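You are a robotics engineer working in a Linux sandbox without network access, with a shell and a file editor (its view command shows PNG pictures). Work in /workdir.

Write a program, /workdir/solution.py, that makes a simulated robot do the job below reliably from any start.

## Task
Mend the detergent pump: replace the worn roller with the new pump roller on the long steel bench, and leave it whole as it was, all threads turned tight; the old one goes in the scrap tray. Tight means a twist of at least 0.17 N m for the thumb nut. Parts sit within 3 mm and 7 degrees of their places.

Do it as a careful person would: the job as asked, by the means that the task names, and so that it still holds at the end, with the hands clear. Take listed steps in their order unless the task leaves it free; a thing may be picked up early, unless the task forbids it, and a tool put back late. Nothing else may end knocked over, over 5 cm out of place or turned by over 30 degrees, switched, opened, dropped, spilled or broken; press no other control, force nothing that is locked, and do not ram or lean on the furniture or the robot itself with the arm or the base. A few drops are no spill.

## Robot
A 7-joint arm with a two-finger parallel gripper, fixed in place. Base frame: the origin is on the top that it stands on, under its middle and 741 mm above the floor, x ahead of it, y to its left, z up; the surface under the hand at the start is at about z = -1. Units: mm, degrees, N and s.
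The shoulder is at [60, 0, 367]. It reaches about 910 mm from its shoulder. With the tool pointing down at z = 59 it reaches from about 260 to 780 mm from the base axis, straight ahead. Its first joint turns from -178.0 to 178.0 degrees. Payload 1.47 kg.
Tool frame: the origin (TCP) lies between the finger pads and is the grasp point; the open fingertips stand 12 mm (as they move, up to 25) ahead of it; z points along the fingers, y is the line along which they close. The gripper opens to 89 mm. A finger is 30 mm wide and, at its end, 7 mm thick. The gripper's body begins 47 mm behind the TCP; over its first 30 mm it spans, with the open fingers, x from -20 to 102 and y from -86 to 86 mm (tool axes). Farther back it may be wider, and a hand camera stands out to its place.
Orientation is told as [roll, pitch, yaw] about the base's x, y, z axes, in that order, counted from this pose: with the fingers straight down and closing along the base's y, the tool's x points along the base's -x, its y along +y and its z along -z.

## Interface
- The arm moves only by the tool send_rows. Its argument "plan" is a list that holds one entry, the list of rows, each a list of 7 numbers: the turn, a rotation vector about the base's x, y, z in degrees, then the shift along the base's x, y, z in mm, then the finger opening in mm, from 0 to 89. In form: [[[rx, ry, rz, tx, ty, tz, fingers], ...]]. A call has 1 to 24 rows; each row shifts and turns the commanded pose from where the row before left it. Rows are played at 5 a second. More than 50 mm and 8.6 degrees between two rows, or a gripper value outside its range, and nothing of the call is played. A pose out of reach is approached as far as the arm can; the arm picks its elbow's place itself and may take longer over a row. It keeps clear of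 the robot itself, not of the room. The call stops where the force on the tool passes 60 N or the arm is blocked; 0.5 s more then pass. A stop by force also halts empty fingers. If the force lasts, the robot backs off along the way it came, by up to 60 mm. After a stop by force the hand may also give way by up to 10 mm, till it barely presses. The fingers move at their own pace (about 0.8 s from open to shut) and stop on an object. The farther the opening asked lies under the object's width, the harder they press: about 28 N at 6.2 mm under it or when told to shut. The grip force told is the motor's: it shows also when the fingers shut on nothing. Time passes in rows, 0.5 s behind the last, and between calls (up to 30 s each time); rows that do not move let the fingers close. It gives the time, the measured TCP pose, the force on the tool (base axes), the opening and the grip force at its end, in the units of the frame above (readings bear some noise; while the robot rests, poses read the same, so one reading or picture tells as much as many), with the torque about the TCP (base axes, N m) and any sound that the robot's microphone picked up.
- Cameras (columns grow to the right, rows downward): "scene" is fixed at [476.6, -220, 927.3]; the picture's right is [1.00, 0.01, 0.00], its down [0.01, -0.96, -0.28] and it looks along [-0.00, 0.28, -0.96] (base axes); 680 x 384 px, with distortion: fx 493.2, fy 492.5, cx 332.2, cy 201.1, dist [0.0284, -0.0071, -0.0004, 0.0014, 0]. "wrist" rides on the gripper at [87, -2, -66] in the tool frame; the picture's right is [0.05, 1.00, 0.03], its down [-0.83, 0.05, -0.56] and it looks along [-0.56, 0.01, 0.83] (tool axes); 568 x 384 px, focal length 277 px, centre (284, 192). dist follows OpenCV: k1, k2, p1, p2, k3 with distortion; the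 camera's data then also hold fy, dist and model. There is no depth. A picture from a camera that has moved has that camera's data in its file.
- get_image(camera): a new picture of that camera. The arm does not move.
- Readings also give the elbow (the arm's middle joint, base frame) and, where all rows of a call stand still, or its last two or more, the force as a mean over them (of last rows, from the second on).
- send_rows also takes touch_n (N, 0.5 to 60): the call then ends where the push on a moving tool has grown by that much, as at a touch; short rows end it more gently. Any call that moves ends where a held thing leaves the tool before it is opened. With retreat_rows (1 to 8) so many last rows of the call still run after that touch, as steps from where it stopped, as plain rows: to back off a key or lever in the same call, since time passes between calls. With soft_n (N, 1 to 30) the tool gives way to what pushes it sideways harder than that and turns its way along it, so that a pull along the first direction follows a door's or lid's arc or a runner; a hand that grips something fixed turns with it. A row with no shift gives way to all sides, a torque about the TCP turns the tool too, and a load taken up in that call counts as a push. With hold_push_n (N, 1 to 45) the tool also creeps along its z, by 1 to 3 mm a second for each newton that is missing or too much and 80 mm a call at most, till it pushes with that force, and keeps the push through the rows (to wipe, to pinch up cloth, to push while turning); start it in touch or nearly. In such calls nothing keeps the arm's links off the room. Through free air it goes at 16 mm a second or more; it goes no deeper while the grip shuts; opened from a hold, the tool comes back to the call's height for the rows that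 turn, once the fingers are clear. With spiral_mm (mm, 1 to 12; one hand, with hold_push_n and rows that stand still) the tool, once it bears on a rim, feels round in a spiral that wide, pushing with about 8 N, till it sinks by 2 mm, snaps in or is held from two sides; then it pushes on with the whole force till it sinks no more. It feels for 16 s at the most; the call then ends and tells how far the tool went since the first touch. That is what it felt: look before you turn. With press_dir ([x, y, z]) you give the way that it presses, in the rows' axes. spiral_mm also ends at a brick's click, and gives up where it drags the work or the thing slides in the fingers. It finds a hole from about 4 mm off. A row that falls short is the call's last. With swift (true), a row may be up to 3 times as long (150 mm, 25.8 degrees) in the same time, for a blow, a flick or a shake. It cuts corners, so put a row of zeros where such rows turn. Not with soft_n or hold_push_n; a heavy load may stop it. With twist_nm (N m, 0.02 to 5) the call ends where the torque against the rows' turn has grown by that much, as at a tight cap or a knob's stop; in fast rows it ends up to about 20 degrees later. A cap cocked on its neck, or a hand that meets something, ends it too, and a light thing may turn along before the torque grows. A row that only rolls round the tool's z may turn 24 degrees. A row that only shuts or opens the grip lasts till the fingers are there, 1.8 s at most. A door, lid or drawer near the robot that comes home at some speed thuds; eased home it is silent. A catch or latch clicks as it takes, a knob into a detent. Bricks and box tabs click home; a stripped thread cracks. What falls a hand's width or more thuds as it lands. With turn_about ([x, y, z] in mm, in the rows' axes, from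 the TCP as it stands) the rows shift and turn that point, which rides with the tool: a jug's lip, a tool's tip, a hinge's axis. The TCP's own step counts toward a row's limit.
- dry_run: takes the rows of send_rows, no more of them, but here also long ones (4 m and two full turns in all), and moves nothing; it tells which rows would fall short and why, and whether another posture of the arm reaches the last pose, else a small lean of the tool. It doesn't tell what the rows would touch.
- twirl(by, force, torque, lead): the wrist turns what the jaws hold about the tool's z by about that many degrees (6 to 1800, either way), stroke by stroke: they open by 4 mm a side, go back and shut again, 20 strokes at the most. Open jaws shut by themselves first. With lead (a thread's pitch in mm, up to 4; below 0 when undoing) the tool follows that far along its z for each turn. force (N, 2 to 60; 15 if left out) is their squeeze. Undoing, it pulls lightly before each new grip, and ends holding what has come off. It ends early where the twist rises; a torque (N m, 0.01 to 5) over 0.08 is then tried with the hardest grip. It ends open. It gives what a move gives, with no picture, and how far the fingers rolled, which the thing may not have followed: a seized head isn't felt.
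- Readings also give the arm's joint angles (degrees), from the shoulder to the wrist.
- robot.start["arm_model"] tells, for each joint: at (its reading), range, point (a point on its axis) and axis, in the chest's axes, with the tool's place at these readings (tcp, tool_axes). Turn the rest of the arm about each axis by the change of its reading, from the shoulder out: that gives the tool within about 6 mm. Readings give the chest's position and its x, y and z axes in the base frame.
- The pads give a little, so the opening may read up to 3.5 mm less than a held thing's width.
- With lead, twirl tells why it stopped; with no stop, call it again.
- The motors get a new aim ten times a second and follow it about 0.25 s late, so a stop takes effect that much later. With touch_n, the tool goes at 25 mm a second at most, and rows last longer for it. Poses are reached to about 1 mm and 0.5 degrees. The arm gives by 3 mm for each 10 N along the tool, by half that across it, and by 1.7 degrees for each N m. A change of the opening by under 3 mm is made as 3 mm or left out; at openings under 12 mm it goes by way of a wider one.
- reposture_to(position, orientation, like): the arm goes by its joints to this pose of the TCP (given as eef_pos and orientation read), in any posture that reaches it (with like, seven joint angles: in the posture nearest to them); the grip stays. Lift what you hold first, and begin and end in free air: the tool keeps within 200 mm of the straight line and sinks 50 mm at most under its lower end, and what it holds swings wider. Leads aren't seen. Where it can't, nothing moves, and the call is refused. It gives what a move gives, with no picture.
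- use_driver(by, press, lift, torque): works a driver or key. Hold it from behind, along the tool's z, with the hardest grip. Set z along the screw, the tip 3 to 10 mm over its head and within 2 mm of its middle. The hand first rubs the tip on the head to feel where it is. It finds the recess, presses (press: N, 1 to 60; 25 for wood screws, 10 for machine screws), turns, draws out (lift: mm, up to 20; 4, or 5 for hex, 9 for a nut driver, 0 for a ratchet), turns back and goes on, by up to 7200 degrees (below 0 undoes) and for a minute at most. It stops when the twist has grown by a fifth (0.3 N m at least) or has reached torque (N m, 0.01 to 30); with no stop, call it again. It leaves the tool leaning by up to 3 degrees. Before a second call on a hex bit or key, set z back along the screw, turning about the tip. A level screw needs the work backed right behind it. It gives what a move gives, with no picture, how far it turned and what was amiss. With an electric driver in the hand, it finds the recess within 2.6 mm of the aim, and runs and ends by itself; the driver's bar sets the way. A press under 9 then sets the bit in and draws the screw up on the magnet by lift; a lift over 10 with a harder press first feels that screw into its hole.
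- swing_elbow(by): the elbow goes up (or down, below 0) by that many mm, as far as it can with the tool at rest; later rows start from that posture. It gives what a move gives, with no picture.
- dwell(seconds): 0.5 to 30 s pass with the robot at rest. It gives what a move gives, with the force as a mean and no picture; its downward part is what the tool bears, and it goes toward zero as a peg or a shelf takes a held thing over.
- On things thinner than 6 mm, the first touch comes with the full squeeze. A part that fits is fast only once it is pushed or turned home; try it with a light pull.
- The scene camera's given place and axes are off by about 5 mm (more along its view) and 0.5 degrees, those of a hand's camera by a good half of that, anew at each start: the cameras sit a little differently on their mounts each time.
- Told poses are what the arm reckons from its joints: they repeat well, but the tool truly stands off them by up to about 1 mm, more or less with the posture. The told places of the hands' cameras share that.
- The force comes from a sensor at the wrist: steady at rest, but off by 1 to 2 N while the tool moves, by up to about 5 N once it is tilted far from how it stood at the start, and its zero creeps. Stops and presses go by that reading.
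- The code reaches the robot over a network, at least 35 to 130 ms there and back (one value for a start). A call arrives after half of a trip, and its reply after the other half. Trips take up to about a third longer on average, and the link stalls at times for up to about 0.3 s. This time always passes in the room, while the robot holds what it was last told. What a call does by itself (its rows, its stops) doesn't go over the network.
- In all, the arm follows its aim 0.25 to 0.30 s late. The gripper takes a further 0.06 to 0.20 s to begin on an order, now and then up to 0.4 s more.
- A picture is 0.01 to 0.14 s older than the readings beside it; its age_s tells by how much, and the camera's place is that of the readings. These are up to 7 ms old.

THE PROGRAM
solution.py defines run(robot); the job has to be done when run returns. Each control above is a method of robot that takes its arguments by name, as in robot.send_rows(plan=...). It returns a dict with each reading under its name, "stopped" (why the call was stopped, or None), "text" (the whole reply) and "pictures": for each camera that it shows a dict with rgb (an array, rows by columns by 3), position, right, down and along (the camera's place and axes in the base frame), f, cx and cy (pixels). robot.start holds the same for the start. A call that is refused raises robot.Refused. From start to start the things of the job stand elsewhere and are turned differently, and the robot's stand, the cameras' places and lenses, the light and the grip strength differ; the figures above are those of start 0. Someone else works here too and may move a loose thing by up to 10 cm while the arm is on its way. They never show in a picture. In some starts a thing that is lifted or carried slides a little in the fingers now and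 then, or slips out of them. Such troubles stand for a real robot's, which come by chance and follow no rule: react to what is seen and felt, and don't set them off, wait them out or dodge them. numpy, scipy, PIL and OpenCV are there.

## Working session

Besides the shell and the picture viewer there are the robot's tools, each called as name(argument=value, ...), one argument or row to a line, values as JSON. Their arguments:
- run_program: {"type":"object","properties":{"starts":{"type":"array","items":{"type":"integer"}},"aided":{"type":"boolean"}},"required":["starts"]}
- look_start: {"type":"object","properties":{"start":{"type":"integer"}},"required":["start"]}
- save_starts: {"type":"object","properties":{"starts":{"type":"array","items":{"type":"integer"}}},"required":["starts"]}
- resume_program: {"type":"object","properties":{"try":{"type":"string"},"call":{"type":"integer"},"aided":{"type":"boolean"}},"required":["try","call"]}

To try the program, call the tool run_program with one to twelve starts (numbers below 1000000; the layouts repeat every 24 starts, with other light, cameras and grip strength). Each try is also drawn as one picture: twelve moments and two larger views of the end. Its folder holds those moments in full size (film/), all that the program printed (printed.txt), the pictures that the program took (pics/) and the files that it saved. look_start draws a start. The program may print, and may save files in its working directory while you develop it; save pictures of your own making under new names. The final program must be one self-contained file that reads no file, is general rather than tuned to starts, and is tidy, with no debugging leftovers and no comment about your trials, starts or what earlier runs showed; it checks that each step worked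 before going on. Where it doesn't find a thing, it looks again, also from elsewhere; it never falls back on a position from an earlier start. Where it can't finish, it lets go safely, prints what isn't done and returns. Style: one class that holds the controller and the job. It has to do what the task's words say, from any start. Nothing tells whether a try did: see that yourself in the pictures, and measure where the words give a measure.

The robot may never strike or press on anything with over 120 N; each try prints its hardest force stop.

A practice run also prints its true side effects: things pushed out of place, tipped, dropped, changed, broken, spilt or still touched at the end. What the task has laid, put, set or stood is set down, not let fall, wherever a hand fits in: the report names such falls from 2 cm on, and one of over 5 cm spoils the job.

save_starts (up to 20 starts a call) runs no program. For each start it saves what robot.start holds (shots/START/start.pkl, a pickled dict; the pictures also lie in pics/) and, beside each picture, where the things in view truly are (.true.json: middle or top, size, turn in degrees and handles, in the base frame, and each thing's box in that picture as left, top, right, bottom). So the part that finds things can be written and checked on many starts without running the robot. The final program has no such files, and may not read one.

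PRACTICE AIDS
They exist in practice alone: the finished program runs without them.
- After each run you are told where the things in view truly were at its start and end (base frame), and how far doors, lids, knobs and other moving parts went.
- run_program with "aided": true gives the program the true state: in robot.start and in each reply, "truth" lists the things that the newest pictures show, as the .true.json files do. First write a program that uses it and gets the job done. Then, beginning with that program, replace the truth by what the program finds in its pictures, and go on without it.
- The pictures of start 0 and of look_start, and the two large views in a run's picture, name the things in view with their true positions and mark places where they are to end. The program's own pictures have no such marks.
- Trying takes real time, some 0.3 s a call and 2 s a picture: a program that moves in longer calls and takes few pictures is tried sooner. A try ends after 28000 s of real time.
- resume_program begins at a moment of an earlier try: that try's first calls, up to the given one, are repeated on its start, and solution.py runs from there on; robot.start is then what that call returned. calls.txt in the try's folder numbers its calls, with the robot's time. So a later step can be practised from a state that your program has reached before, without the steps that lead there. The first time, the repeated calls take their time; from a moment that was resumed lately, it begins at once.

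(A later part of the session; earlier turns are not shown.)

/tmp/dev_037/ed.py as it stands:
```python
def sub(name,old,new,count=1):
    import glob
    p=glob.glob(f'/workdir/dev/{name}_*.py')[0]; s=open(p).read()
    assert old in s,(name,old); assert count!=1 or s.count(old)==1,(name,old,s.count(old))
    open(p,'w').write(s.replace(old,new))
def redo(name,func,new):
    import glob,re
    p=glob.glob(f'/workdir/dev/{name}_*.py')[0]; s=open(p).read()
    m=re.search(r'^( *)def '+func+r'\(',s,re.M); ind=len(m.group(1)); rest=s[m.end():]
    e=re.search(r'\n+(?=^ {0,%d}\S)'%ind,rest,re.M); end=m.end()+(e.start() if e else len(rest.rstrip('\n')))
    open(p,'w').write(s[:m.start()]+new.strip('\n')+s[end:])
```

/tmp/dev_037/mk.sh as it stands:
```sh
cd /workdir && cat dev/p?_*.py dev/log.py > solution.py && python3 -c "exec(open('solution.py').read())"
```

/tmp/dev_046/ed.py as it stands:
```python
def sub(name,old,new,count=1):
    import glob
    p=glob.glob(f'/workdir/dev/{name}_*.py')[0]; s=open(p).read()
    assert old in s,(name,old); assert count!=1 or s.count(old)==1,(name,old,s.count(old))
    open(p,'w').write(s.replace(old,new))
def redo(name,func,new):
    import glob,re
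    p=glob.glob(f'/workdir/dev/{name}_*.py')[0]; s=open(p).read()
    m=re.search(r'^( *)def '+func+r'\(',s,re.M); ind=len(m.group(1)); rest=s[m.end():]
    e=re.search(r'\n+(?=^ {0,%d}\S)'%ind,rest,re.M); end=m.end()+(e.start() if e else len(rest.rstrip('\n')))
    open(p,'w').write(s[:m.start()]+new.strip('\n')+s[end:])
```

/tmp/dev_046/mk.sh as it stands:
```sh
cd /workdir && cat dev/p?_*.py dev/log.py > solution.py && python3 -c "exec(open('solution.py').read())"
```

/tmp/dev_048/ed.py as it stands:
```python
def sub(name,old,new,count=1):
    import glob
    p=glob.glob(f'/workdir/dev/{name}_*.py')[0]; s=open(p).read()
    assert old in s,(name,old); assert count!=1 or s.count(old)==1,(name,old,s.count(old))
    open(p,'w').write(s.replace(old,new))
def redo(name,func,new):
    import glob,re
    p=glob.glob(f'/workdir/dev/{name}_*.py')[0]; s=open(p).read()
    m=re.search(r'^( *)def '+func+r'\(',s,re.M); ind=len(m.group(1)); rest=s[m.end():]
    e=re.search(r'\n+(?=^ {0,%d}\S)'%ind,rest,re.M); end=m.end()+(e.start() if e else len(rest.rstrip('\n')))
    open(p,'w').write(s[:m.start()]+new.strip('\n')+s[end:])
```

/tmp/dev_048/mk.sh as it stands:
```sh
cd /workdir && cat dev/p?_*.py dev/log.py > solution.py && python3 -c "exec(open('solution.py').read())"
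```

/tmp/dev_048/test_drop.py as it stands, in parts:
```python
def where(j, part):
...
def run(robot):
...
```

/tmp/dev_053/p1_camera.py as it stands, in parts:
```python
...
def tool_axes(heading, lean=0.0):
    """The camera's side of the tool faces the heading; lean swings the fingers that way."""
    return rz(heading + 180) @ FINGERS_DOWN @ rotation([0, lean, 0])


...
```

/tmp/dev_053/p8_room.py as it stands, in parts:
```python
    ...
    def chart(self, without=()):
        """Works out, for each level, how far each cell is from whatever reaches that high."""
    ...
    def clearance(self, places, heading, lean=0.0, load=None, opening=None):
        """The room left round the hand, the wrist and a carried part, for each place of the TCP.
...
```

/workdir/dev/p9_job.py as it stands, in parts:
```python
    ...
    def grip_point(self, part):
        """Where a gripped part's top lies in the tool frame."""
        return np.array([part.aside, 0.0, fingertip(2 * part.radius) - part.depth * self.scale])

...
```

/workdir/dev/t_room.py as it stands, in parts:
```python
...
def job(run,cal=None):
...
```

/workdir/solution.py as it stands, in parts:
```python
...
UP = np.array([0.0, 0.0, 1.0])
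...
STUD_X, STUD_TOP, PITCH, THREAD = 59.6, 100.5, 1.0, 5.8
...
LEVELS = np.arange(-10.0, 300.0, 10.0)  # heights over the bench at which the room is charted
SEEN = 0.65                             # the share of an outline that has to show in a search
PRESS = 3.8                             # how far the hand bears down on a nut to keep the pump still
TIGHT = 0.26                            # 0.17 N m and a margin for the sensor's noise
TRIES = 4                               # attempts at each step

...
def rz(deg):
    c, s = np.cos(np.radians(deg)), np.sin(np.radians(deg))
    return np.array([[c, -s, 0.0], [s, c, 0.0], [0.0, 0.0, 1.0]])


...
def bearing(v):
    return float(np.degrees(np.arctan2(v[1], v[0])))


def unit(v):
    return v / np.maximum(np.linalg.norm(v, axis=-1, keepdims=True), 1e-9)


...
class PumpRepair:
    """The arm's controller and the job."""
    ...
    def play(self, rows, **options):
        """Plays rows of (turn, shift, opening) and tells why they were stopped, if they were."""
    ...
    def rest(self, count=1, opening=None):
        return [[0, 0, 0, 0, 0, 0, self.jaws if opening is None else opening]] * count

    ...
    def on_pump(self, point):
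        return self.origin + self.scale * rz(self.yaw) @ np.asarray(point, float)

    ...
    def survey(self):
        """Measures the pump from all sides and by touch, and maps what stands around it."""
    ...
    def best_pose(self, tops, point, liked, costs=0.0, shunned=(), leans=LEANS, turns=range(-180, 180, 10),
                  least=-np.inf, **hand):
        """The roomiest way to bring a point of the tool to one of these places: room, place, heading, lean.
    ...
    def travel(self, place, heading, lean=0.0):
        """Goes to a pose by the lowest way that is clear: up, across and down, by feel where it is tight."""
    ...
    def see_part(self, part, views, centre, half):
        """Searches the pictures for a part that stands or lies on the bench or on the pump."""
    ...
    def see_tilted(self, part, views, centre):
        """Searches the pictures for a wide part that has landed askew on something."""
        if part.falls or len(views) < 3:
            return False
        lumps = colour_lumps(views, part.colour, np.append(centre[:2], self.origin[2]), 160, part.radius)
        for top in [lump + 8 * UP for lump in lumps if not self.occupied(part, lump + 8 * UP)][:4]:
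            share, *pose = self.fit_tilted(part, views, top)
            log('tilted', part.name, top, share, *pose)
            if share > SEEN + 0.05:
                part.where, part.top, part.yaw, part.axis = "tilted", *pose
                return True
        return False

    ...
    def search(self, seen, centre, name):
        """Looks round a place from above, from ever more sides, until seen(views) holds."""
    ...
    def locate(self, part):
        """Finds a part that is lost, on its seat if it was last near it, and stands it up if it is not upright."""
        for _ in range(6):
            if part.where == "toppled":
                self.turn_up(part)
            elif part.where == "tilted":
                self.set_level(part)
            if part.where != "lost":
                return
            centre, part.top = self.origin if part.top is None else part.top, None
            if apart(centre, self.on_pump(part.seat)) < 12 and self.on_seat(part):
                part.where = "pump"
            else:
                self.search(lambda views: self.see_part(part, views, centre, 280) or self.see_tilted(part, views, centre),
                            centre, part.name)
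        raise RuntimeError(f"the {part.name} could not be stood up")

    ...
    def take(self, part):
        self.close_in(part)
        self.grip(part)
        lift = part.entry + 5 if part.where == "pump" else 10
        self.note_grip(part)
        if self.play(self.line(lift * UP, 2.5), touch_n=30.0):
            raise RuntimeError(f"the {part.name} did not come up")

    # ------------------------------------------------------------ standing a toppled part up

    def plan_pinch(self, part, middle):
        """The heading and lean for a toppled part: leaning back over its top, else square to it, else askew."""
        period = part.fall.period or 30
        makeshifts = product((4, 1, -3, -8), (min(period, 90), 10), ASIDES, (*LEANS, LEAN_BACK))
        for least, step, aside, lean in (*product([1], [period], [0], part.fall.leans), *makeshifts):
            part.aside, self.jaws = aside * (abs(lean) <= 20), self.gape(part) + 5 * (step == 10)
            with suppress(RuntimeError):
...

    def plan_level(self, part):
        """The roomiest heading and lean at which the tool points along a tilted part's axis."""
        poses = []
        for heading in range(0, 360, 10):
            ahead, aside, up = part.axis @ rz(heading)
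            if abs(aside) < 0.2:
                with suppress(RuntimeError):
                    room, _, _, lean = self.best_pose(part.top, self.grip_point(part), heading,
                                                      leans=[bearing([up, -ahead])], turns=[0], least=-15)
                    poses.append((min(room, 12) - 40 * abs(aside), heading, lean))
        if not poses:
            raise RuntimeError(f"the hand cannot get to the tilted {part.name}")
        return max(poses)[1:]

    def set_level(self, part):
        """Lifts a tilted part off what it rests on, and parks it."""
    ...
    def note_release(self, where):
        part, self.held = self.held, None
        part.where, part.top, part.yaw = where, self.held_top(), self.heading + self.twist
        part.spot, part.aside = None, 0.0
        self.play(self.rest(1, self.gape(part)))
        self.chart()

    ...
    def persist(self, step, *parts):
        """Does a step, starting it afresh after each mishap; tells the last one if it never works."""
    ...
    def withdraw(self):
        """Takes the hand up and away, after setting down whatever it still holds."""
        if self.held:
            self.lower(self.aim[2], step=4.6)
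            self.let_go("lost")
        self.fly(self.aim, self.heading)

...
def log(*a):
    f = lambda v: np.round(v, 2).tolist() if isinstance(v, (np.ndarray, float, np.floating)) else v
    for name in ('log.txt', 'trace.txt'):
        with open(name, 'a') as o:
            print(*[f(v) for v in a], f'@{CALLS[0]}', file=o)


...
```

View /workdir/runs/054_start120005/film.png

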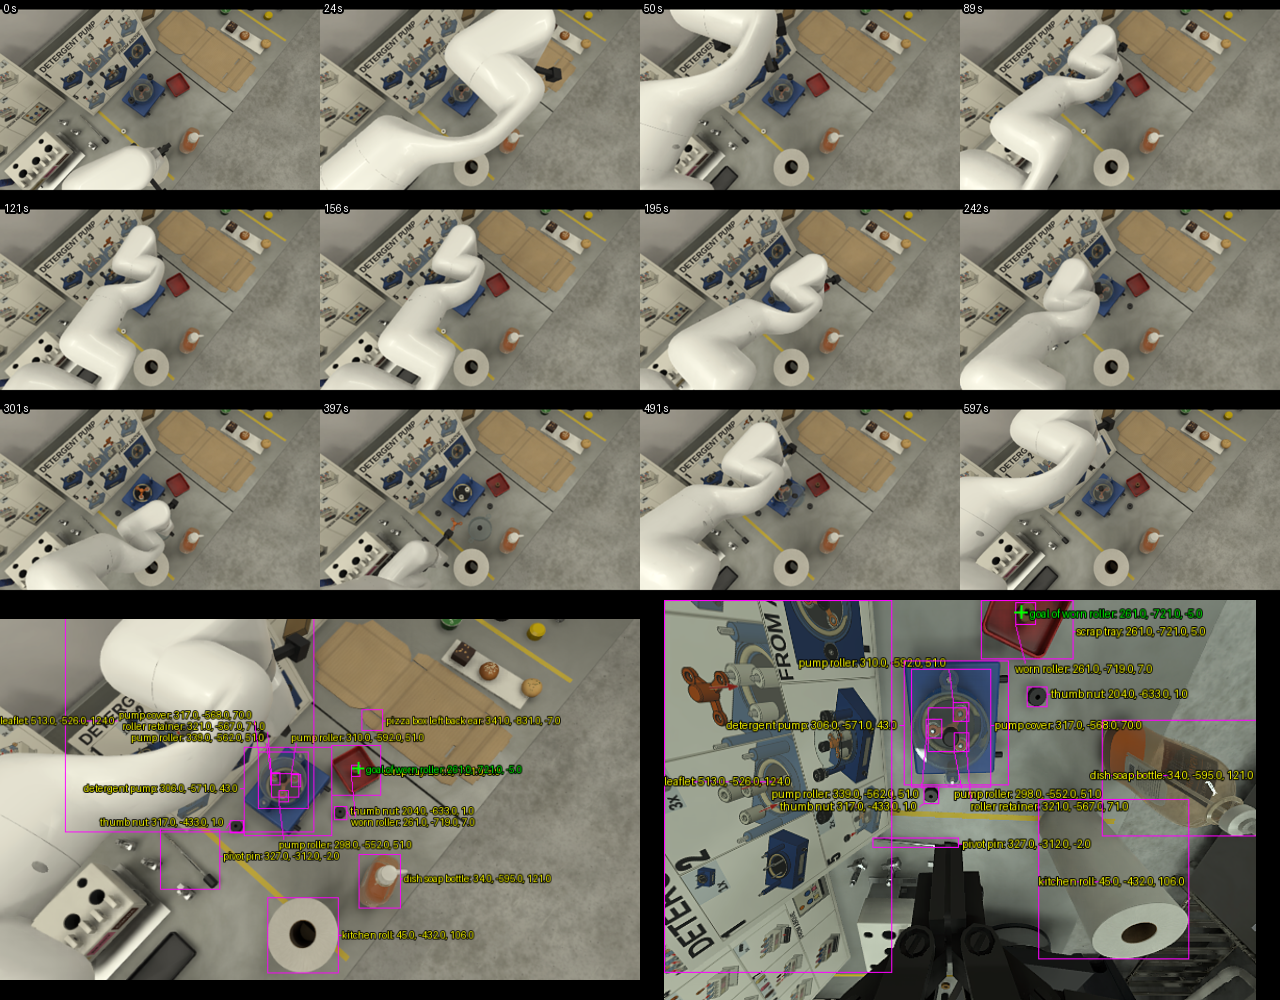

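```bash
cd /workdir && python3 - <<'EOF'
s=open('dev/test_drop.py').read().split("def run(robot)")[0]
s+='''def run(robot):
    j = PumpRepair(robot)
    rng = np.random.default_rng(int(abs(robot.start['eef_pos'][0] * 10)))
    j.survey()
    for nut in j.nuts:
        j.persist(j.set_aside, nut)
    for part, count, far in ((j.cover, 3, 110), (j.retainer, 3, 85)):
        j.persist(j.set_aside, part)
        for k in range(count):
            home = part.top.copy() if part.where == 'bench' else j.origin + [1, 0, 0]
            trouble = j.persist(j.take, part)
            if trouble:
                log('TAKE FAILED', trouble); j.persist(j.recover); break
            place = j.on_pump(STUD_TOP * UP) + (part.height * j.scale + j.offset[2] + 18) * UP
            j.travel(place + unit((home - j.origin) * [1, 1, 0]) * rng.uniform(5, far), j.yaw + rng.uniform(-30, 30) - j.twist)
            j.note_release('lost')
            j.play(j.rest(8))
            log('DROP', part.name, where(j, part), where(j, j.retainer) if part is j.cover else '')
            trouble = j.persist(j.locate, part)
            log('AFTER', trouble, part.where, where(j, part), where(j, j.retainer) if part is j.cover else '')
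            if trouble:
                break
        if trouble:
            break
        j.persist(j.set_aside, part)
    j.withdraw()
'''
open('dev/test_drop2.py','w').write(s)
EOF
sh dev/mk.sh && cat dev/test_drop2.py >> solution.py && python3 -c "exec(open('solution.py').read())" && echo ok
```

```text
ok
```

run_program(
  starts=[0,2,5,7,10,13,17,21],
  aided=true,
)

```text
start 0: the program ran to its end; ended at 985 s after 310 calls; force stops 0; side effects: none; picture: runs/055_start0/film.png
truly, at the start (base frame, mm): pump roller middle [280.0, 119.0, 10.0], turned 138.0 degrees; pump roller middle [493.0, 58.0, 56.0], turned -22.0 degrees; pump roller middle [487.0, 97.0, 56.0], turned -22.0 degrees; roller retainer middle [481.0, 81.0, 76.0], turned -22.0 degrees; pump cover middle [479.0, 76.0, 75.0], turned -22.0 degrees; thumb nut middle [424.0, 98.0, 102.0], turned 1.0 degrees; thumb nut middle [534.0, 54.0, 102.0], turned 7.0 degrees; worn roller middle [456.0, 73.0, 56.0], turned -22.0 degrees; scrap tray top [629.0, 10.0, 3.0], turned -10.0 degrees
truly, at the end (base frame, mm): pump roller middle [280.0, 119.0, 10.0], turned 138.0 degrees; pump roller middle [493.0, 58.0, 56.0], turned -23.0 degrees; pump roller middle [488.0, 97.0, 56.0], turned -22.0 degrees; roller retainer middle [481.0, 81.0, 76.0], turned -22.0 degrees; pump cover middle [515.0, -198.0, 46.0], turned -39.0 degrees; thumb nut middle [607.0, 124.0, 8.0], turned -129.0 degrees; thumb nut middle [439.0, -29.0, 8.0], turned 138.0 degrees; worn roller middle [457.0, 73.0, 56.0], turned -22.0 degrees; scrap tray top [629.0, 10.0, 3.0], turned -10.0 degrees; leaflet middle [541.0, 307.0, 131.0], turned -14.0 degrees; detergent pump middle [475.0, 66.0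, 49.0], turned -22.0 degrees; pivot pin middle [280.0, 246.0, 5.0], turned -104.0 degrees; draw lever middle [202.0, 217.0, 31.0], turned -11.0 degrees; draw lever middle [241.0, 302.0, 31.0], turned -4.0 degrees; draw lever middle [210.0, 385.0, 31.0], turned 19.0 degrees; scrap tray middle [629.0, 10.0, 13.0], turned -10.0 degrees
truly, parts that move: pizza box left front ear turns from 90 (shut) to 0 (open) degrees: 0 at the start, 0 to 0 on the way, 0 at the end; pizza box left side turns from 90 (shut) to 0 (open) degrees: 0 at the start, 0 to 0 on the way, 0 at the end; pizza box left back ear turns from 90 (shut) to 0 (open) degrees: 0 at the start, 0 to 0 on the way, 0 at the end; pizza box left lid wing turns from 90 (shut) to 0 (open) degrees: 0 at the start, 0 to 0 on the way, 0 at the end; pizza box lid turns from 90 (shut) to 0 (open) degrees: 0 at the start, 0 to 0 on the way, 0 at the end; pizza box front wall turns from 90 (shut) to 0 (open) degrees: -0 at the start, -0 to -0 on the way, -0 at the end; pizza box back wall turns from 90 (shut) to 0 (open) degrees: -0 at the start, -0 to -0 on the way, -0 at the end

start 2: the program ran to its end; ended at 1047 s after 340 calls; force stops 0; side effects: dose cover on the floor; picture: runs/055_start2/film.png
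truly, at the start (base frame, mm): pump roller middle [247.0, -476.0, 58.0], turned -73.0 degrees; pump roller middle [259.0, -515.0, 58.0], turned -73.0 degrees; pump roller middle [194.0, -405.0, 10.0], turned 38.0 degrees; roller retainer middle [270.0, -490.0, 78.0], turned -73.0 degrees; pump cover middle [264.0, -492.0, 77.0], turned -73.0 degrees; thumb nut middle [246.0, -433.0, 105.0], turned 148.0 degrees; thumb nut middle [282.0, -551.0, 104.0], turned -73.0 degrees; worn roller middle [287.0, -485.0, 58.0], turned -73.0 degrees; scrap tray top [239.0, -670.0, 2.0], turned -90.0 degrees; tumbler middle [36.0, -590.0, 44.0], turned 105.0 degrees; pizza box left front ear middle [48.0, -789.0, 0.0], turned to 0.0 degrees (shut 90.0, open 0.0); detergent pump middle [254.0, -495.0, 50.0], turned -73.0 degrees
truly, at the end (base frame, mm): pump roller middle [249.0, -476.0, 58.0], turned -73.0 degrees; pump roller middle [261.0, -515.0, 58.0], turned -78.0 degrees; pump roller middle [194.0, -405.0, 10.0], turned 38.0 degrees; roller retainer middle [272.0, -491.0, 78.0], turned -74.0 degrees; thumb nut middle [338.0, -612.0, 8.0], turned 29.0 degrees; thumb nut middle [128.0, -442.0, 11.0], turned 67.0 degrees; worn roller middle [289.0, -486.0, 58.0], turned -77.0 degrees; scrap tray top [239.0, -670.0, 2.0], turned -90.0 degrees; leaflet middle [474.0, -490.0, 131.0], turned -85.0 degrees; detergent pump middle [255.0, -495.0, 50.0], turned -73.0 degrees; pivot pin middle [334.0, -261.0, 5.0], turned -175.0 degrees; draw lever middle [246.0, -217.0, 30.0], turned -90.0 degrees; draw lever middle [376.0, -198.0, 30.0], turned -80.0 degrees; draw lever middle [439.0, -217.0, 30.0], turned -103.0 degrees; ice cream tap middle [320.0, -51.0, 69.0], turned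 -85.0 degrees; scrap tray middle [239.0, -670.0, 12.0], turned -90.0 degrees
truly, parts that move: pizza box left front ear turns from 90 (shut) to 0 (open) degrees: 0 at the start, 0 to 0 on the way, 0 at the end; pizza box left side turns from 90 (shut) to 0 (open) degrees: 0 at the start, 0 to 0 on the way, 0 at the end; pizza box left back ear turns from 90 (shut) to 0 (open) degrees: 0 at the start, 0 to 0 on the way, 0 at the end; pizza box left lid wing turns from 90 (shut) to 0 (open) degrees: 0 at the start, 0 to 0 on the way, 0 at the end; pizza box lid turns from 90 (shut) to 0 (open) degrees: 0 at the start, 0 to 0 on the way, 0 at the end; pizza box back wall turns from 90 (shut) to 0 (open) degrees: -0 at the start, -0 to -0 on the way, -0 at the end; pizza box front wall turns from 90 (shut) to 0 (open) degrees: -0 at the start, -0 to -0 on the way, -0 at the end

start 5: the program ran to its end; ended at 1037 s after 321 calls; force stops 0; side effects: none; picture: runs/055_start5/film.png
truly, at the start (base frame, mm): pump roller middle [299.0, -552.0, 51.0], turned -73.0 degrees; pump roller middle [311.0, -591.0, 51.0], turned -73.0 degrees; pump roller middle [236.0, -408.0, 3.0], turned 74.0 degrees; roller retainer middle [322.0, -566.0, 71.0], turned -73.0 degrees; pump cover middle [316.0, -568.0, 70.0], turned -73.0 degrees; thumb nut middle [299.0, -509.0, 99.0], turned -128.0 degrees; thumb nut middle [334.0, -627.0, 98.0], turned -73.0 degrees; worn roller middle [339.0, -561.0, 51.0], turned -73.0 degrees; scrap tray top [261.0, -721.0, -5.0], turned -96.0 degrees; kitchen roll middle [45.0, -432.0, 106.0], turned -136.0 degrees; dish soap bottle middle [34.0, -595.0, 121.0], turned -59.0 degrees
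truly, at the end (base frame, mm): pump roller middle [299.0, -552.0, 51.0], turned -74.0 degrees; pump roller middle [311.0, -591.0, 51.0], turned -74.0 degrees; pump roller middle [236.0, -408.0, 3.0], turned 74.0 degrees; roller retainer middle [322.0, -567.0, 71.0], turned -74.0 degrees; pump cover middle [95.0, -547.0, 27.0], turned -77.0 degrees; thumb nut middle [199.0, -600.0, 1.0], turned 152.0 degrees; thumb nut middle [341.0, -442.0, 1.0], turned 16.0 degrees; worn roller middle [339.0, -561.0, 51.0], turned -74.0 degrees; scrap tray top [261.0, -721.0, -5.0], turned -96.0 degrees; leaflet middle [513.0, -526.0, 124.0], turned -78.0 degrees; detergent pump middle [306.0, -571.0, 43.0], turned -74.0 degrees; pivot pin middle [327.0, -312.0, -2.0], turned -171.0 degrees; draw lever middle [361.0, -245.0, 23.0], turned -59.0 degrees; draw lever middle [268.0, -272.0, 23.0], turned -78.0 degrees; kitchen roll middle [45.0, -431.0, 106.0], turned -136.0 degrees; draw lever middle [428.0, -225.0, 23.0], turned -54.0 degrees
truly, parts that move: pizza box left back ear turns from 90 (shut) to 0 (open) degrees: 0 at the start, 0 to 0 on the way, 0 at the end; pizza box left lid wing turns from 90 (shut) to 0 (open) degrees: 0 at the start, 0 to 0 on the way, 0 at the end; pizza box left side turns from 90 (shut) to 0 (open) degrees: 0 at the start, 0 to 0 on the way, 0 at the end; pizza box left front ear turns from 90 (shut) to 0 (open) degrees: 0 at the start, 0 to 0 on the way, 0 at the end

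start 7: the program ran to its end; ended at 1148 s after 398 calls; force stops 0; side effects: none; picture: runs/055_start7/film.png
truly, at the start (base frame, mm): pump roller middle [516.0, -336.0, 49.0], turned -65.0 degrees; pump roller middle [288.0, -305.0, 3.0], turned 138.0 degrees; pump roller middle [556.0, -340.0, 49.0], turned -65.0 degrees; roller retainer middle [540.0, -347.0, 69.0], turned -65.0 degrees; pump cover middle [535.0, -350.0, 68.0], turned -65.0 degrees; thumb nut middle [509.0, -295.0, 96.0], turned 138.0 degrees; thumb nut middle [560.0, -404.0, 96.0], turned -168.0 degrees; worn roller middle [533.0, -373.0, 49.0], turned -65.0 degrees; scrap tray top [624.0, -483.0, -5.0], turned 54.0 degrees; detergent pump middle [525.0, -354.0, 42.0], turned -65.0 degrees; draw lever middle [390.0, -108.0, 23.0], turned -68.0 degrees
truly, at the end (base frame, mm): pump roller middle [515.0, -336.0, 49.0], turned -64.0 degrees; pump roller middle [288.0, -305.0, 3.0], turned 138.0 degrees; pump roller middle [555.0, -339.0, 49.0], turned -66.0 degrees; roller retainer middle [540.0, -347.0, 69.0], turned -64.0 degrees; pump cover middle [473.0, -643.0, 26.0], turned -94.0 degrees; thumb nut middle [431.0, -470.0, 1.0], turned 128.0 degrees; thumb nut middle [424.0, -390.0, 1.0], turned 67.0 degrees; worn roller middle [533.0, -373.0, 49.0], turned -63.0 degrees; scrap tray top [624.0, -483.0, -5.0], turned 54.0 degrees; leaflet middle [712.0, -210.0, 124.0], turned -49.0 degrees; detergent pump middle [525.0, -354.0, 42.0], turned -64.0 degrees; pivot pin middle [470.0, -104.0, -2.0], turned -137.0 degrees; draw lever middle [390.0, -108.0, 23.0], turned -68.0 degrees; draw lever middle [446.0, -53.0, 23.0], turned -69.0 degrees; draw lever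 middle [506.0, -15.0, 23.0], turned -58.0 degrees; scrap tray middle [624.0, -483.0, 5.0], turned 54.0 degrees
truly, parts that move: pizza box left back ear turns from 90 (shut) to 0 (open) degrees: 0 at the start, 0 to 0 on the way, 0 at the end; pizza box left side turns from 90 (shut) to 0 (open) degrees: 0 at the start, 0 to 0 on the way, 0 at the end; pizza box left lid wing turns from 90 (shut) to 0 (open) degrees: 0 at the start, 0 to 0 on the way, 0 at the end; pizza box left front ear turns from 90 (shut) to 0 (open) degrees: 0 at the start, 0 to 0 on the way, 0 at the end; pizza box front wall turns from 90 (shut) to 0 (open) degrees: -0 at the start, -0 to -0 on the way, -0 at the end

start 10: the program ran to its end; ended at 1009 s after 318 calls; force stops 0; side effects: none; picture: runs/055_start10/film.png
truly, at the start (base frame, mm): pump roller middle [212.0, 457.0, 50.0], turned 50.0 degrees; pump roller middle [114.0, 370.0, 2.0], turned -103.0 degrees; pump roller middle [198.0, 496.0, 50.0], turned 50.0 degrees; roller retainer middle [211.0, 485.0, 70.0], turned 50.0 degrees; pump cover middle [216.0, 481.0, 69.0], turned 50.0 degrees; thumb nut middle [177.0, 434.0, 98.0], turned -33.0 degrees; thumb nut middle [255.0, 528.0, 98.0], turned 34.0 degrees; worn roller middle [238.0, 489.0, 50.0], turned 50.0 degrees; scrap tray top [262.0, 625.0, -6.0], turned 71.0 degrees; carbon cartridge middle [298.0, 283.0, 103.0], turned -17.0 degrees; pizza box left front ear middle [538.0, 534.0, -8.0], turned to 0.0 degrees (shut 90.0, open 0.0); detergent pump middle [224.0, 474.0, 42.0], turned 50.0 degrees
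truly, at the end (base frame, mm): pump roller middle [211.0, 457.0, 50.0], turned 47.0 degrees; pump roller middle [114.0, 370.0, 2.0], turned -103.0 degrees; pump roller middle [197.0, 496.0, 50.0], turned 50.0 degrees; roller retainer middle [210.0, 485.0, 70.0], turned 51.0 degrees; pump cover middle [390.0, 290.0, 26.0], turned 24.0 degrees; thumb nut middle [351.0, 553.0, 0.0], turned 72.0 degrees; thumb nut middle [399.0, 480.0, 0.0], turned 159.0 degrees; worn roller middle [237.0, 489.0, 50.0], turned 53.0 degrees; scrap tray top [262.0, 625.0, -6.0], turned 71.0 degrees; leaflet middle [30.0, 644.0, 123.0], turned 47.0 degrees; detergent pump middle [223.0, 473.0, 42.0], turned 50.0 degrees; carbon cartridge middle [298.0, 283.0, 103.0], turned -17.0 degrees; pivot pin middle [-31.0, 375.0, -3.0], turned -40.0 degrees; draw lever middle [-15.0, 291.0, 22.0], turned 77.0 degrees; draw lever middle [-94.0, 367.0, 22.0], turned 66.0 degrees; scrap tray middle [262.0, 625.0, 4.0], turned 71.0 degrees
truly, parts that move: pizza box left front ear turns from 90 (shut) to 0 (open) degrees: 0 at the start, 0 to 0 on the way, 0 at the end; pizza box left side turns from 90 (shut) to 0 (open) degrees: 0 at the start, 0 to 0 on the way, 0 at the end; pizza box left back ear turns from 90 (shut) to 0 (open) degrees: 0 at the start, 0 to 0 on the way, 0 at the end; pizza box left lid wing turns from 90 (shut) to 0 (open) degrees: 0 at the start, 0 to 0 on the way, 0 at the end

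start 13: the program ran to its end; ended at 518 s after 286 calls; force stops 0; side effects: none; picture: runs/055_start13/film.png
truly, at the start (base frame, mm): pump roller middle [220.0, 470.0, 48.0], turned 52.0 degrees; pump roller middle [152.0, 293.0, 4.0], turned -73.0 degrees; pump roller middle [206.0, 506.0, 48.0], turned 52.0 degrees; roller retainer middle [219.0, 496.0, 67.0], turned 52.0 degrees; pump cover middle [223.0, 492.0, 66.0], turned 52.0 degrees; thumb nut middle [188.0, 447.0, 93.0], turned -22.0 degrees; thumb nut middle [259.0, 538.0, 92.0], turned 52.0 degrees; worn roller middle [244.0, 501.0, 48.0], turned 52.0 degrees; scrap tray top [302.0, 624.0, -3.0], turned 40.0 degrees; carbon cartridge middle [336.0, 306.0, 106.0], turned -121.0 degrees; pizza box left front ear middle [562.0, 521.0, -6.0], turned to 0.0 degrees (shut 90.0, open 0.0); detergent pump middle [231.0, 486.0, 41.0], turned 52.0 degrees; pizza box left side middle [486.0, 599.0, -6.0], turned to 0.0 degrees (shut 90.0, open 0.0)
truly, at the end (base frame, mm): pump roller middle [220.0, 470.0, 48.0], turned 52.0 degrees; pump roller middle [152.0, 293.0, 4.0], turned -73.0 degrees; pump roller middle [205.0, 506.0, 48.0], turned 51.0 degrees; roller retainer middle [218.0, 495.0, 67.0], turned 51.0 degrees; pump cover middle [223.0, 494.0, 66.0], turned 23.0 degrees; thumb nut middle [167.0, 372.0, 2.0], turned -137.0 degrees; thumb nut middle [383.0, 540.0, 2.0], turned -127.0 degrees; worn roller middle [243.0, 500.0, 48.0], turned 51.0 degrees; scrap tray top [302.0, 624.0, -3.0], turned 40.0 degrees; detergent pump middle [231.0, 486.0, 41.0], turned 52.0 degrees; carbon cartridge middle [336.0, 306.0, 106.0], turned -121.0 degrees; leaflet middle [62.0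, 663.0, 125.0], turned 44.0 degrees; scrap tray middle [302.0, 624.0, 7.0], turned 40.0 degrees; pivot pin middle [-53.0, 433.0, -1.0], turned -44.0 degrees; pizza box left back ear middle [412.0, 677.0, -6.0], turned to 0.0 degrees (shut 90.0, open 0.0); pizza box left side middle [486.0, 599.0, -6.0], turned to 0.0 degrees (shut 90.0, open 0.0)
truly, parts that move: pizza box left front ear turns from 90 (shut) to 0 (open) degrees: 0 at the start, 0 to 0 on the way, 0 at the end; pizza box left side turns from 90 (shut) to 0 (open) degrees: 0 at the start, 0 to 0 on the way, 0 at the end; pizza box left back ear turns from 90 (shut) to 0 (open) degrees: 0 at the start, 0 to 0 on the way, 0 at the end; pizza box left lid wing turns from 90 (shut) to 0 (open) degrees: 0 at the start, 0 to 0 on the way, 0 at the end

start 17: the program ran to its end; ended at 1069 s after 328 calls; force stops 0; side effects: none; picture: runs/055_start17/film.png
truly, at the start (base frame, mm): pump roller middle [245.0, 473.0, 56.0], turned 56.0 degrees; pump roller middle [268.0, 507.0, 56.0], turned 56.0 degrees; pump roller middle [397.0, 473.0, 9.0], turned -102.0 degrees; roller retainer middle [242.0, 500.0, 76.0], turned 56.0 degrees; pump cover middle [247.0, 496.0, 75.0], turned 56.0 degrees; thumb nut middle [212.0, 446.0, 103.0], turned 121.0 degrees; thumb nut middle [281.0, 547.0, 102.0], turned 56.0 degrees; worn roller middle [227.0, 510.0, 56.0], turned 56.0 degrees; scrap tray top [327.0, 634.0, 1.0], turned 35.0 degrees; carbon cartridge middle [401.0, 341.0, 110.0], turned -23.0 degrees; sediment cartridge middle [524.0, 443.0, 110.0], turned -77.0 degrees; dish soap bottle middle [279.0, 242.0, 127.0], turned 69.0 degrees; detergent pump middle [255.0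, 490.0, 48.0], turned 56.0 degrees; pizza box left front ear middle [580.0, 531.0, -1.0], turned to 0.0 degrees (shut 90.0, open 0.0)
truly, at the end (base frame, mm): pump roller middle [244.0, 473.0, 56.0], turned 56.0 degrees; pump roller middle [267.0, 506.0, 56.0], turned 55.0 degrees; pump roller middle [397.0, 473.0, 9.0], turned -102.0 degrees; roller retainer middle [242.0, 499.0, 76.0], turned 55.0 degrees; pump cover middle [406.0, 402.0, 47.0], turned 15.0 degrees; thumb nut middle [118.0, 472.0, 7.0], turned -77.0 degrees; thumb nut middle [392.0, 545.0, 7.0], turned -125.0 degrees; worn roller middle [227.0, 510.0, 56.0], turned 55.0 degrees; scrap tray top [327.0, 634.0, 1.0], turned 35.0 degrees; leaflet middle [80.0, 672.0, 130.0], turned 44.0 degrees; detergent pump middle [255.0, 490.0, 48.0], turned 55.0 degrees; pivot pin middle [-9.0, 418.0, 4.0], turned -46.0 degrees; dish soap bottle middle [279.0, 242.0, 127.0], turned 69.0 degrees; carbon cartridge middle [403.0, 338.0, 110.0], turned -23.0 degrees; draw lever middle [-14.0, 322.0, 29.0], turned 31.0 degrees; draw lever middle [-60.0, 385.0, 29.0], turned 44.0 degrees
truly, parts that move: pizza box left front ear turns from 90 (shut) to 0 (open) degrees: 0 at the start, 0 to 0 on the way, 0 at the end; pizza box left side turns from 90 (shut) to 0 (open) degrees: 0 at the start, 0 to 0 on the way, 0 at the end; pizza box left back ear turns from 90 (shut) to 0 (open) degrees: 0 at the start, 0 to 0 on the way, 0 at the end; pizza box left lid wing turns from 90 (shut) to 0 (open) degrees: 0 at the start, 0 to 0 on the way, 0 at the end

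start 21: the program ran to its end; ended at 1050 s after 345 calls; force stops 0; side effects: none; picture: runs/055_start21/film.png
truly, at the start (base frame, mm): pump roller middle [136.0, 292.0, 10.0], turned -85.0 degrees; pump roller middle [185.0, 480.0, 55.0], turned 46.0 degrees; pump roller middle [146.0, 490.0, 55.0], turned 46.0 degrees; roller retainer middle [159.0, 478.0, 75.0], turned 46.0 degrees; pump cover middle [163.0, 474.0, 74.0], turned 46.0 degrees; thumb nut middle [122.0, 431.0, 100.0], turned 46.0 degrees; thumb nut middle [204.0, 517.0, 100.0], turned 46.0 degrees; worn roller middle [157.0, 452.0, 55.0], turned 46.0 degrees; scrap tray top [296.0, 551.0, 2.0], turned -104.0 degrees; carbon cartridge middle [290.0, 273.0, 111.0], turned -143.0 degrees; detergent pump middle [170.0, 467.0, 48.0], turned 46.0 degrees; tumbler middle [408.0, 387.0, 44.0], turned -148.0 degrees; scrap tray middle [296.0, 551.0, 12.0], turned -104.0 degrees; pizza box left side middle [407.0, 604.0, 0.0], turned to 0.0 degrees (shut 90.0, open 0.0); leaflet middle [6.0, 602.0, 131.0], turned 50.0 degrees; pizza box left front ear middle [490.0, 533.0, 0.0], turned to 0.0 degrees (shut 90.0, open 0.0)
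truly, at the end (base frame, mm): pump roller middle [136.0, 292.0, 10.0], turned -85.0 degrees; pump roller middle [185.0, 480.0, 55.0], turned 46.0 degrees; pump roller middle [147.0, 490.0, 55.0], turned 46.0 degrees; roller retainer middle [159.0, 478.0, 75.0], turned 46.0 degrees; pump cover middle [344.0, 342.0, 32.0], turned 37.0 degrees; thumb nut middle [43.0, 410.0, 8.0], turned -37.0 degrees; thumb nut middle [95.0, 357.0, 8.0], turned -103.0 degrees; worn roller middle [158.0, 452.0, 55.0], turned 46.0 degrees; scrap tray top [296.0, 551.0, 2.0], turned -104.0 degrees; leaflet middle [6.0, 602.0, 131.0], turned 50.0 degrees; pivot pin middle [-97.0, 365.0, 5.0], turned -37.0 degrees; detergent pump middle [171.0, 467.0, 48.0], turned 46.0 degrees; draw lever middle [-85.0, 286.0, 30.0], turned 56.0 degrees; draw lever middle [-148.0, 336.0, 30.0], turned 59.0 degrees; draw lever middle [-217.0, 396.0, 30.0], turned 34.0 degrees; carbon cartridge middle [290.0, 272.0, 111.0], turned -146.0 degrees
truly, parts that move: pizza box left side turns from 90 (shut) to 0 (open) degrees: 0 at the start, 0 to 0 on the way, 0 at the end; pizza box left front ear turns from 90 (shut) to 0 (open) degrees: 0 at the start, 0 to 0 on the way, 0 at the end; pizza box left back ear turns from 90 (shut) to 0 (open) degrees: 0 at the start, 0 to 0 on the way, 0 at the end; pizza box left lid wing turns from 90 (shut) to 0 (open) degrees: 0 at the start, 0 to 0 on the way, 0 at the end
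```

```bash
cd /workdir && cp /tmp/solution_053.py solution.py; for s in 0 2 5 7 10 13 17 21; do echo == $s; grep "^DROP\|^AFTER\|^MISHAP\|^level\|^TAKE\|^seen cover" runs/055_start$s/log.txt | cut -c1-150; grep "^tilted" runs/055_start$s/log.txt | awk '{print $6}' | sort -r | head -3 | tr '\n' ' '; grep "^truth" runs/055_start$s/log.txt | tail -1; done
```

```text
== 0
DROP cover [((135, -240, 46), 90, -17)] [((0, 5, 76), 0, 0)] @194
MISHAP locate the cover was not found [406.5, 122.9, 334.8] 29.9 @216
MISHAP locate the cover was not found [387.2, 152.9, 334.7] 29.9 @246
MISHAP locate the cover was not found [385.5, 153.1, 334.8] 29.9 @275
MISHAP locate the cover was not found [385.4, 152.8, 334.5] 29.9 @305
AFTER the cover was not found lost [((136, -240, 46), 90, -17)] [((1, 5, 76), 0, 0)] @309
0.64 0.55 0.54 truth [] @278
== 2
DROP cover [((-74, -157, 34), 0, -25)] [((0, 6, 79), 0, 0)] @194
seen cover bench [92.95, -465.47, 68.21] 621.93 @201
AFTER None bench [((-74, -157, 34), 0, -25)] [((0, 6, 79), 0, 0)] @205
DROP cover [((667, -276, -704), 173, -25)] [((0, 6, 79), 0, -1)] @225
MISHAP locate the cover was not found [261.2, -382.3, 334.5] 30.9 @247
MISHAP locate the cover was not found [320.6, -385.1, 334.5] 30.9 @276
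MISHAP locate the cover was not found [320.9, -384.9, 334.2] 30.9 @305
MISHAP locate the cover was not found [321.2, -384.9, 334.3] 30.9 @335
AFTER the cover was not found lost [] [((1, 5, 79), 0, -1)] @339
0.56 0.51 0.51 truth [] @308
== 5
DROP cover [((-82, -206, 35), 174, -3)] [((0, 5, 79), 0, 0)] @207
MISHAP locate the cover was not found [292.5, -422.4, 334.8] 30.4 @229
MISHAP locate the cover was not found [368.6, -460.7, 335.0] 30.8 @258
MISHAP locate the cover was not found [368.6, -460.1, 335.0] 30.8 @287
MISHAP locate the cover was not found [368.6, -459.5, 335.0] 30.4 @316
AFTER the cover was not found lost [((-81, -206, 35), 174, -3)] [((1, 5, 79), 0, 0)] @320
0.61 0.59 0.58 truth [] @290
== 7
DROP cover [((1, 0, 76), 0, -42)] [((0, 5, 77), 0, 0)] @181
level 276.3 -0.18 @195
AFTER None bench [((158, -113, 33), 0, -120)] [((1, 5, 77), 0, 0)] @215
DROP cover [((68, -53, 95), 42, 170)] [((1, 5, 77), 0, 0)] @235
level 265.48 -40.92 @245
AFTER None bench [((159, -112, 33), 0, -120)] [((1, 5, 77), 0, 0)] @264
DROP cover [((228, -196, 34), 156, -56)] [((1, 5, 77), 0, 0)] @284
MISHAP locate the cover was not found [525.7, -334.1, 335.0] 30.4 @306
MISHAP locate the cover was not found [526.3, -228.3, 335.3] 30.4 @335
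MISHAP locate the cover was not found [526.3, -228.9, 335.3] 30.4 @364
MISHAP locate the cover was not found [526.2, -228.6, 335.7] 30.4 @393
AFTER the cover was not found lost [((237, -184, 34), 156, -30)] [((1, 5, 77), 0, 0)] @397
0.83 0.76 0.62 truth [] @367
== 10
DROP cover [((-32, -256, 34), 180, -26)] [((0, 7, 78), 0, 1)] @201
MISHAP locate the cover was not found [146.3, 415.8, 335.1] 30.8 @223
MISHAP locate the cover was not found [104.1, 436.2, 335.2] 30.8 @252
MISHAP locate the cover was not found [104.5, 434.8, 335.3] 30.8 @283
MISHAP locate the cover was not found [103.7, 434.5, 334.6] 30.8 @312
AFTER the cover was not found lost [((-31, -256, 34), 180, -26)] [((0, 6, 78), 0, 1)] @316
0.61 0.6 0.53 truth [] @286
== 13
DROP cover [((1, 1, 72), 0, -29)] [((0, 5, 73), 0, -1)] @220
MISHAP locate the hand cannot get to the tilted cover [234.3, 483.4, 335.1] 29.7 @230
MISHAP locate the hand cannot get to the tilted cover [223.4, 493.0, 334.8] 34.3 @247
MISHAP locate the hand cannot get to the tilted cover [223.9, 493.3, 334.7] 34.3 @264
MISHAP locate the hand cannot get to the tilted cover [224.0, 493.1, 334.9] 34.3 @281
AFTER the hand cannot get to the tilted cover lost [((2, 1, 72), 0, -29)] [((0, 5, 73), 0, -1)] @285
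0.83 0.83 0.82 truth [] @267
== 17
DROP cover [((12, -184, 48), 115, -40)] [((-1, 5, 77), 0, 0)] @213
MISHAP locate the cover was not found [175.8, 431.6, 335.7] 30.4 @235
MISHAP locate the cover was not found [134.8, 457.4, 335.2] 30.4 @264
MISHAP locate the cover was not found [133.9, 456.4, 335.8] 30.4 @293
MISHAP locate the cover was not found [133.7, 456.4, 334.7] 30.4 @323
AFTER the cover was not found lost [((14, -184, 48), 115, -40)] [((0, 5, 77), 0, 0)] @327
0.58 0.57 0.55 truth [] @296
== 21
MISHAP set_aside the thumb nut is no longer held [91.5, 361.6, 57.1] 0.0 @115
DROP cover [((31, -221, 33), 156, -9)] [((0, 6, 76), 0, 0)] @224
MISHAP locate the cover was not found [117.6, 387.4, 334.1] 30.1 @246
MISHAP locate the cover was not found [57.3, 418.4, 335.5] 30.1 @276
level 136.94 -46.98 @306
MISHAP locate the fingers did not close on the cover [29.0, 475.9, 143.2] 30.1 @313
MISHAP locate the cover was not found [8.9, 413.3, 334.2] 30.1 @339
AFTER the cover was not found lost [((32, -221, 33), 156, -9)] [((0, 6, 76), 0, 0)] @343
0.72 0.64 0.52 truth [] @317
```

```bash
cd /workdir && grep "^tilted" runs/055_start13/log.txt | head -2; cat > /tmp/t13.py <<'EOF'
exec(open('/workdir/dev/t_room.py').read().split("if __name__")[0])
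j=job('055_start13'); c=j.cover; c.where='lost'; j.chart(); top=j.on_pump(c.seat)
for up in (0,10,25):
    print(up,[int(j.clearance(top+up*UP-tool_axes(h,0)@j.grip_point(c),h,0,opening=34)[0]) for h in range(0,360,30)])
EOF
python3 /tmp/t13.py
```

```text
tilted cover [221.63, 492.07, 97.54] 0.83 [222.9, 493.43, 99.02] 22.83 [0.02, -0.02, 1.0] @230
tilted cover [222.9, 493.43, 97.54] 0.82 [223.05, 493.52, 98.95] 22.97 [0.02, -0.02, 1.0] @247
0 [-30, -32, -32, -30, -32, -32, -30, -32, -32, -30, -32, -32]
10 [17, 26, 32, 20, 17, 18, 17, 26, 32, 20, 17, 18]
25 [132, 125, 130, 125, 96, 71, 100, 125, 130, 85, 57, 79]
```

```bash
cd /workdir && cat > /tmp/e2.py <<'EOF'
exec(open('/workdir/dev/ed.py').read())
redo('p9','plan_level','''
    def plan_level(self, part):
        """The heading and lean at which the tool points along a tilted part's axis and has most room above it."""
        poses = []
        for heading in range(0, 360, 10):
            ahead, aside, up = part.axis @ rz(heading)
            if abs(aside) < 0.2:
                with suppress(RuntimeError):
                    room, _, _, lean = self.best_pose(part.top + 25 * UP, self.grip_point(part), heading,
                                                      leans=[bearing([up, -ahead])], turns=[0], least=-8)
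                    poses.append((min(room, 20) - 60 * abs(aside) - 5 * ahead, heading, lean))
        if not poses:
            raise RuntimeError(f"the hand cannot get to the tilted {part.name}")
        return max(poses)[1:]
''')
sub('p9','''            if share > SEEN + 0.05:
                part.where, part.top, part.yaw, part.axis = "tilted", *pose
''','''            if share > SEEN_TILTED:
                part.where, part.top, part.yaw, part.axis = "tilted", *pose
''')
sub('p0','''SEEN = 0.65                             # the share of an outline that has to show in a search''','''SEEN, SEEN_TILTED = 0.65, 0.73          # the share of an outline that has to show in a search''')
sub('p9','''                self.search(lambda views: self.see_part(part, views, centre, 280) or self.see_tilted(part, views, centre),
                            centre, part.name)''','''                self.search(seen, centre, part.name)''')
sub('p9','''stands it up if it is not upright."""
''','''stands it up if it is not upright."""
        def seen(views):
            return self.see_part(part, views, centre, 280) or self.see_tilted(part, views, centre)

''')
sub('p9','standing a toppled part up','standing a fallen part up')
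s=open('/workdir/dev/test_drop2.py').read().replace("((j.cover, 3, 110), (j.retainer, 3, 85))","((j.cover, 1, 5.1), (j.retainer, 5, 85))")
open('/workdir/dev/test_drop2.py','w').write(s)
EOF
python3 /tmp/e2.py && sh dev/mk.sh && cat dev/test_drop2.py >> solution.py && sed -i 's/^TRIES = 4/TRIES = 3/; s/rng.uniform(5, far)/rng.uniform(0, far)/' solution.py && python3 -c "exec(open('solution.py').read())" && echo ok
```

```text
ok
```

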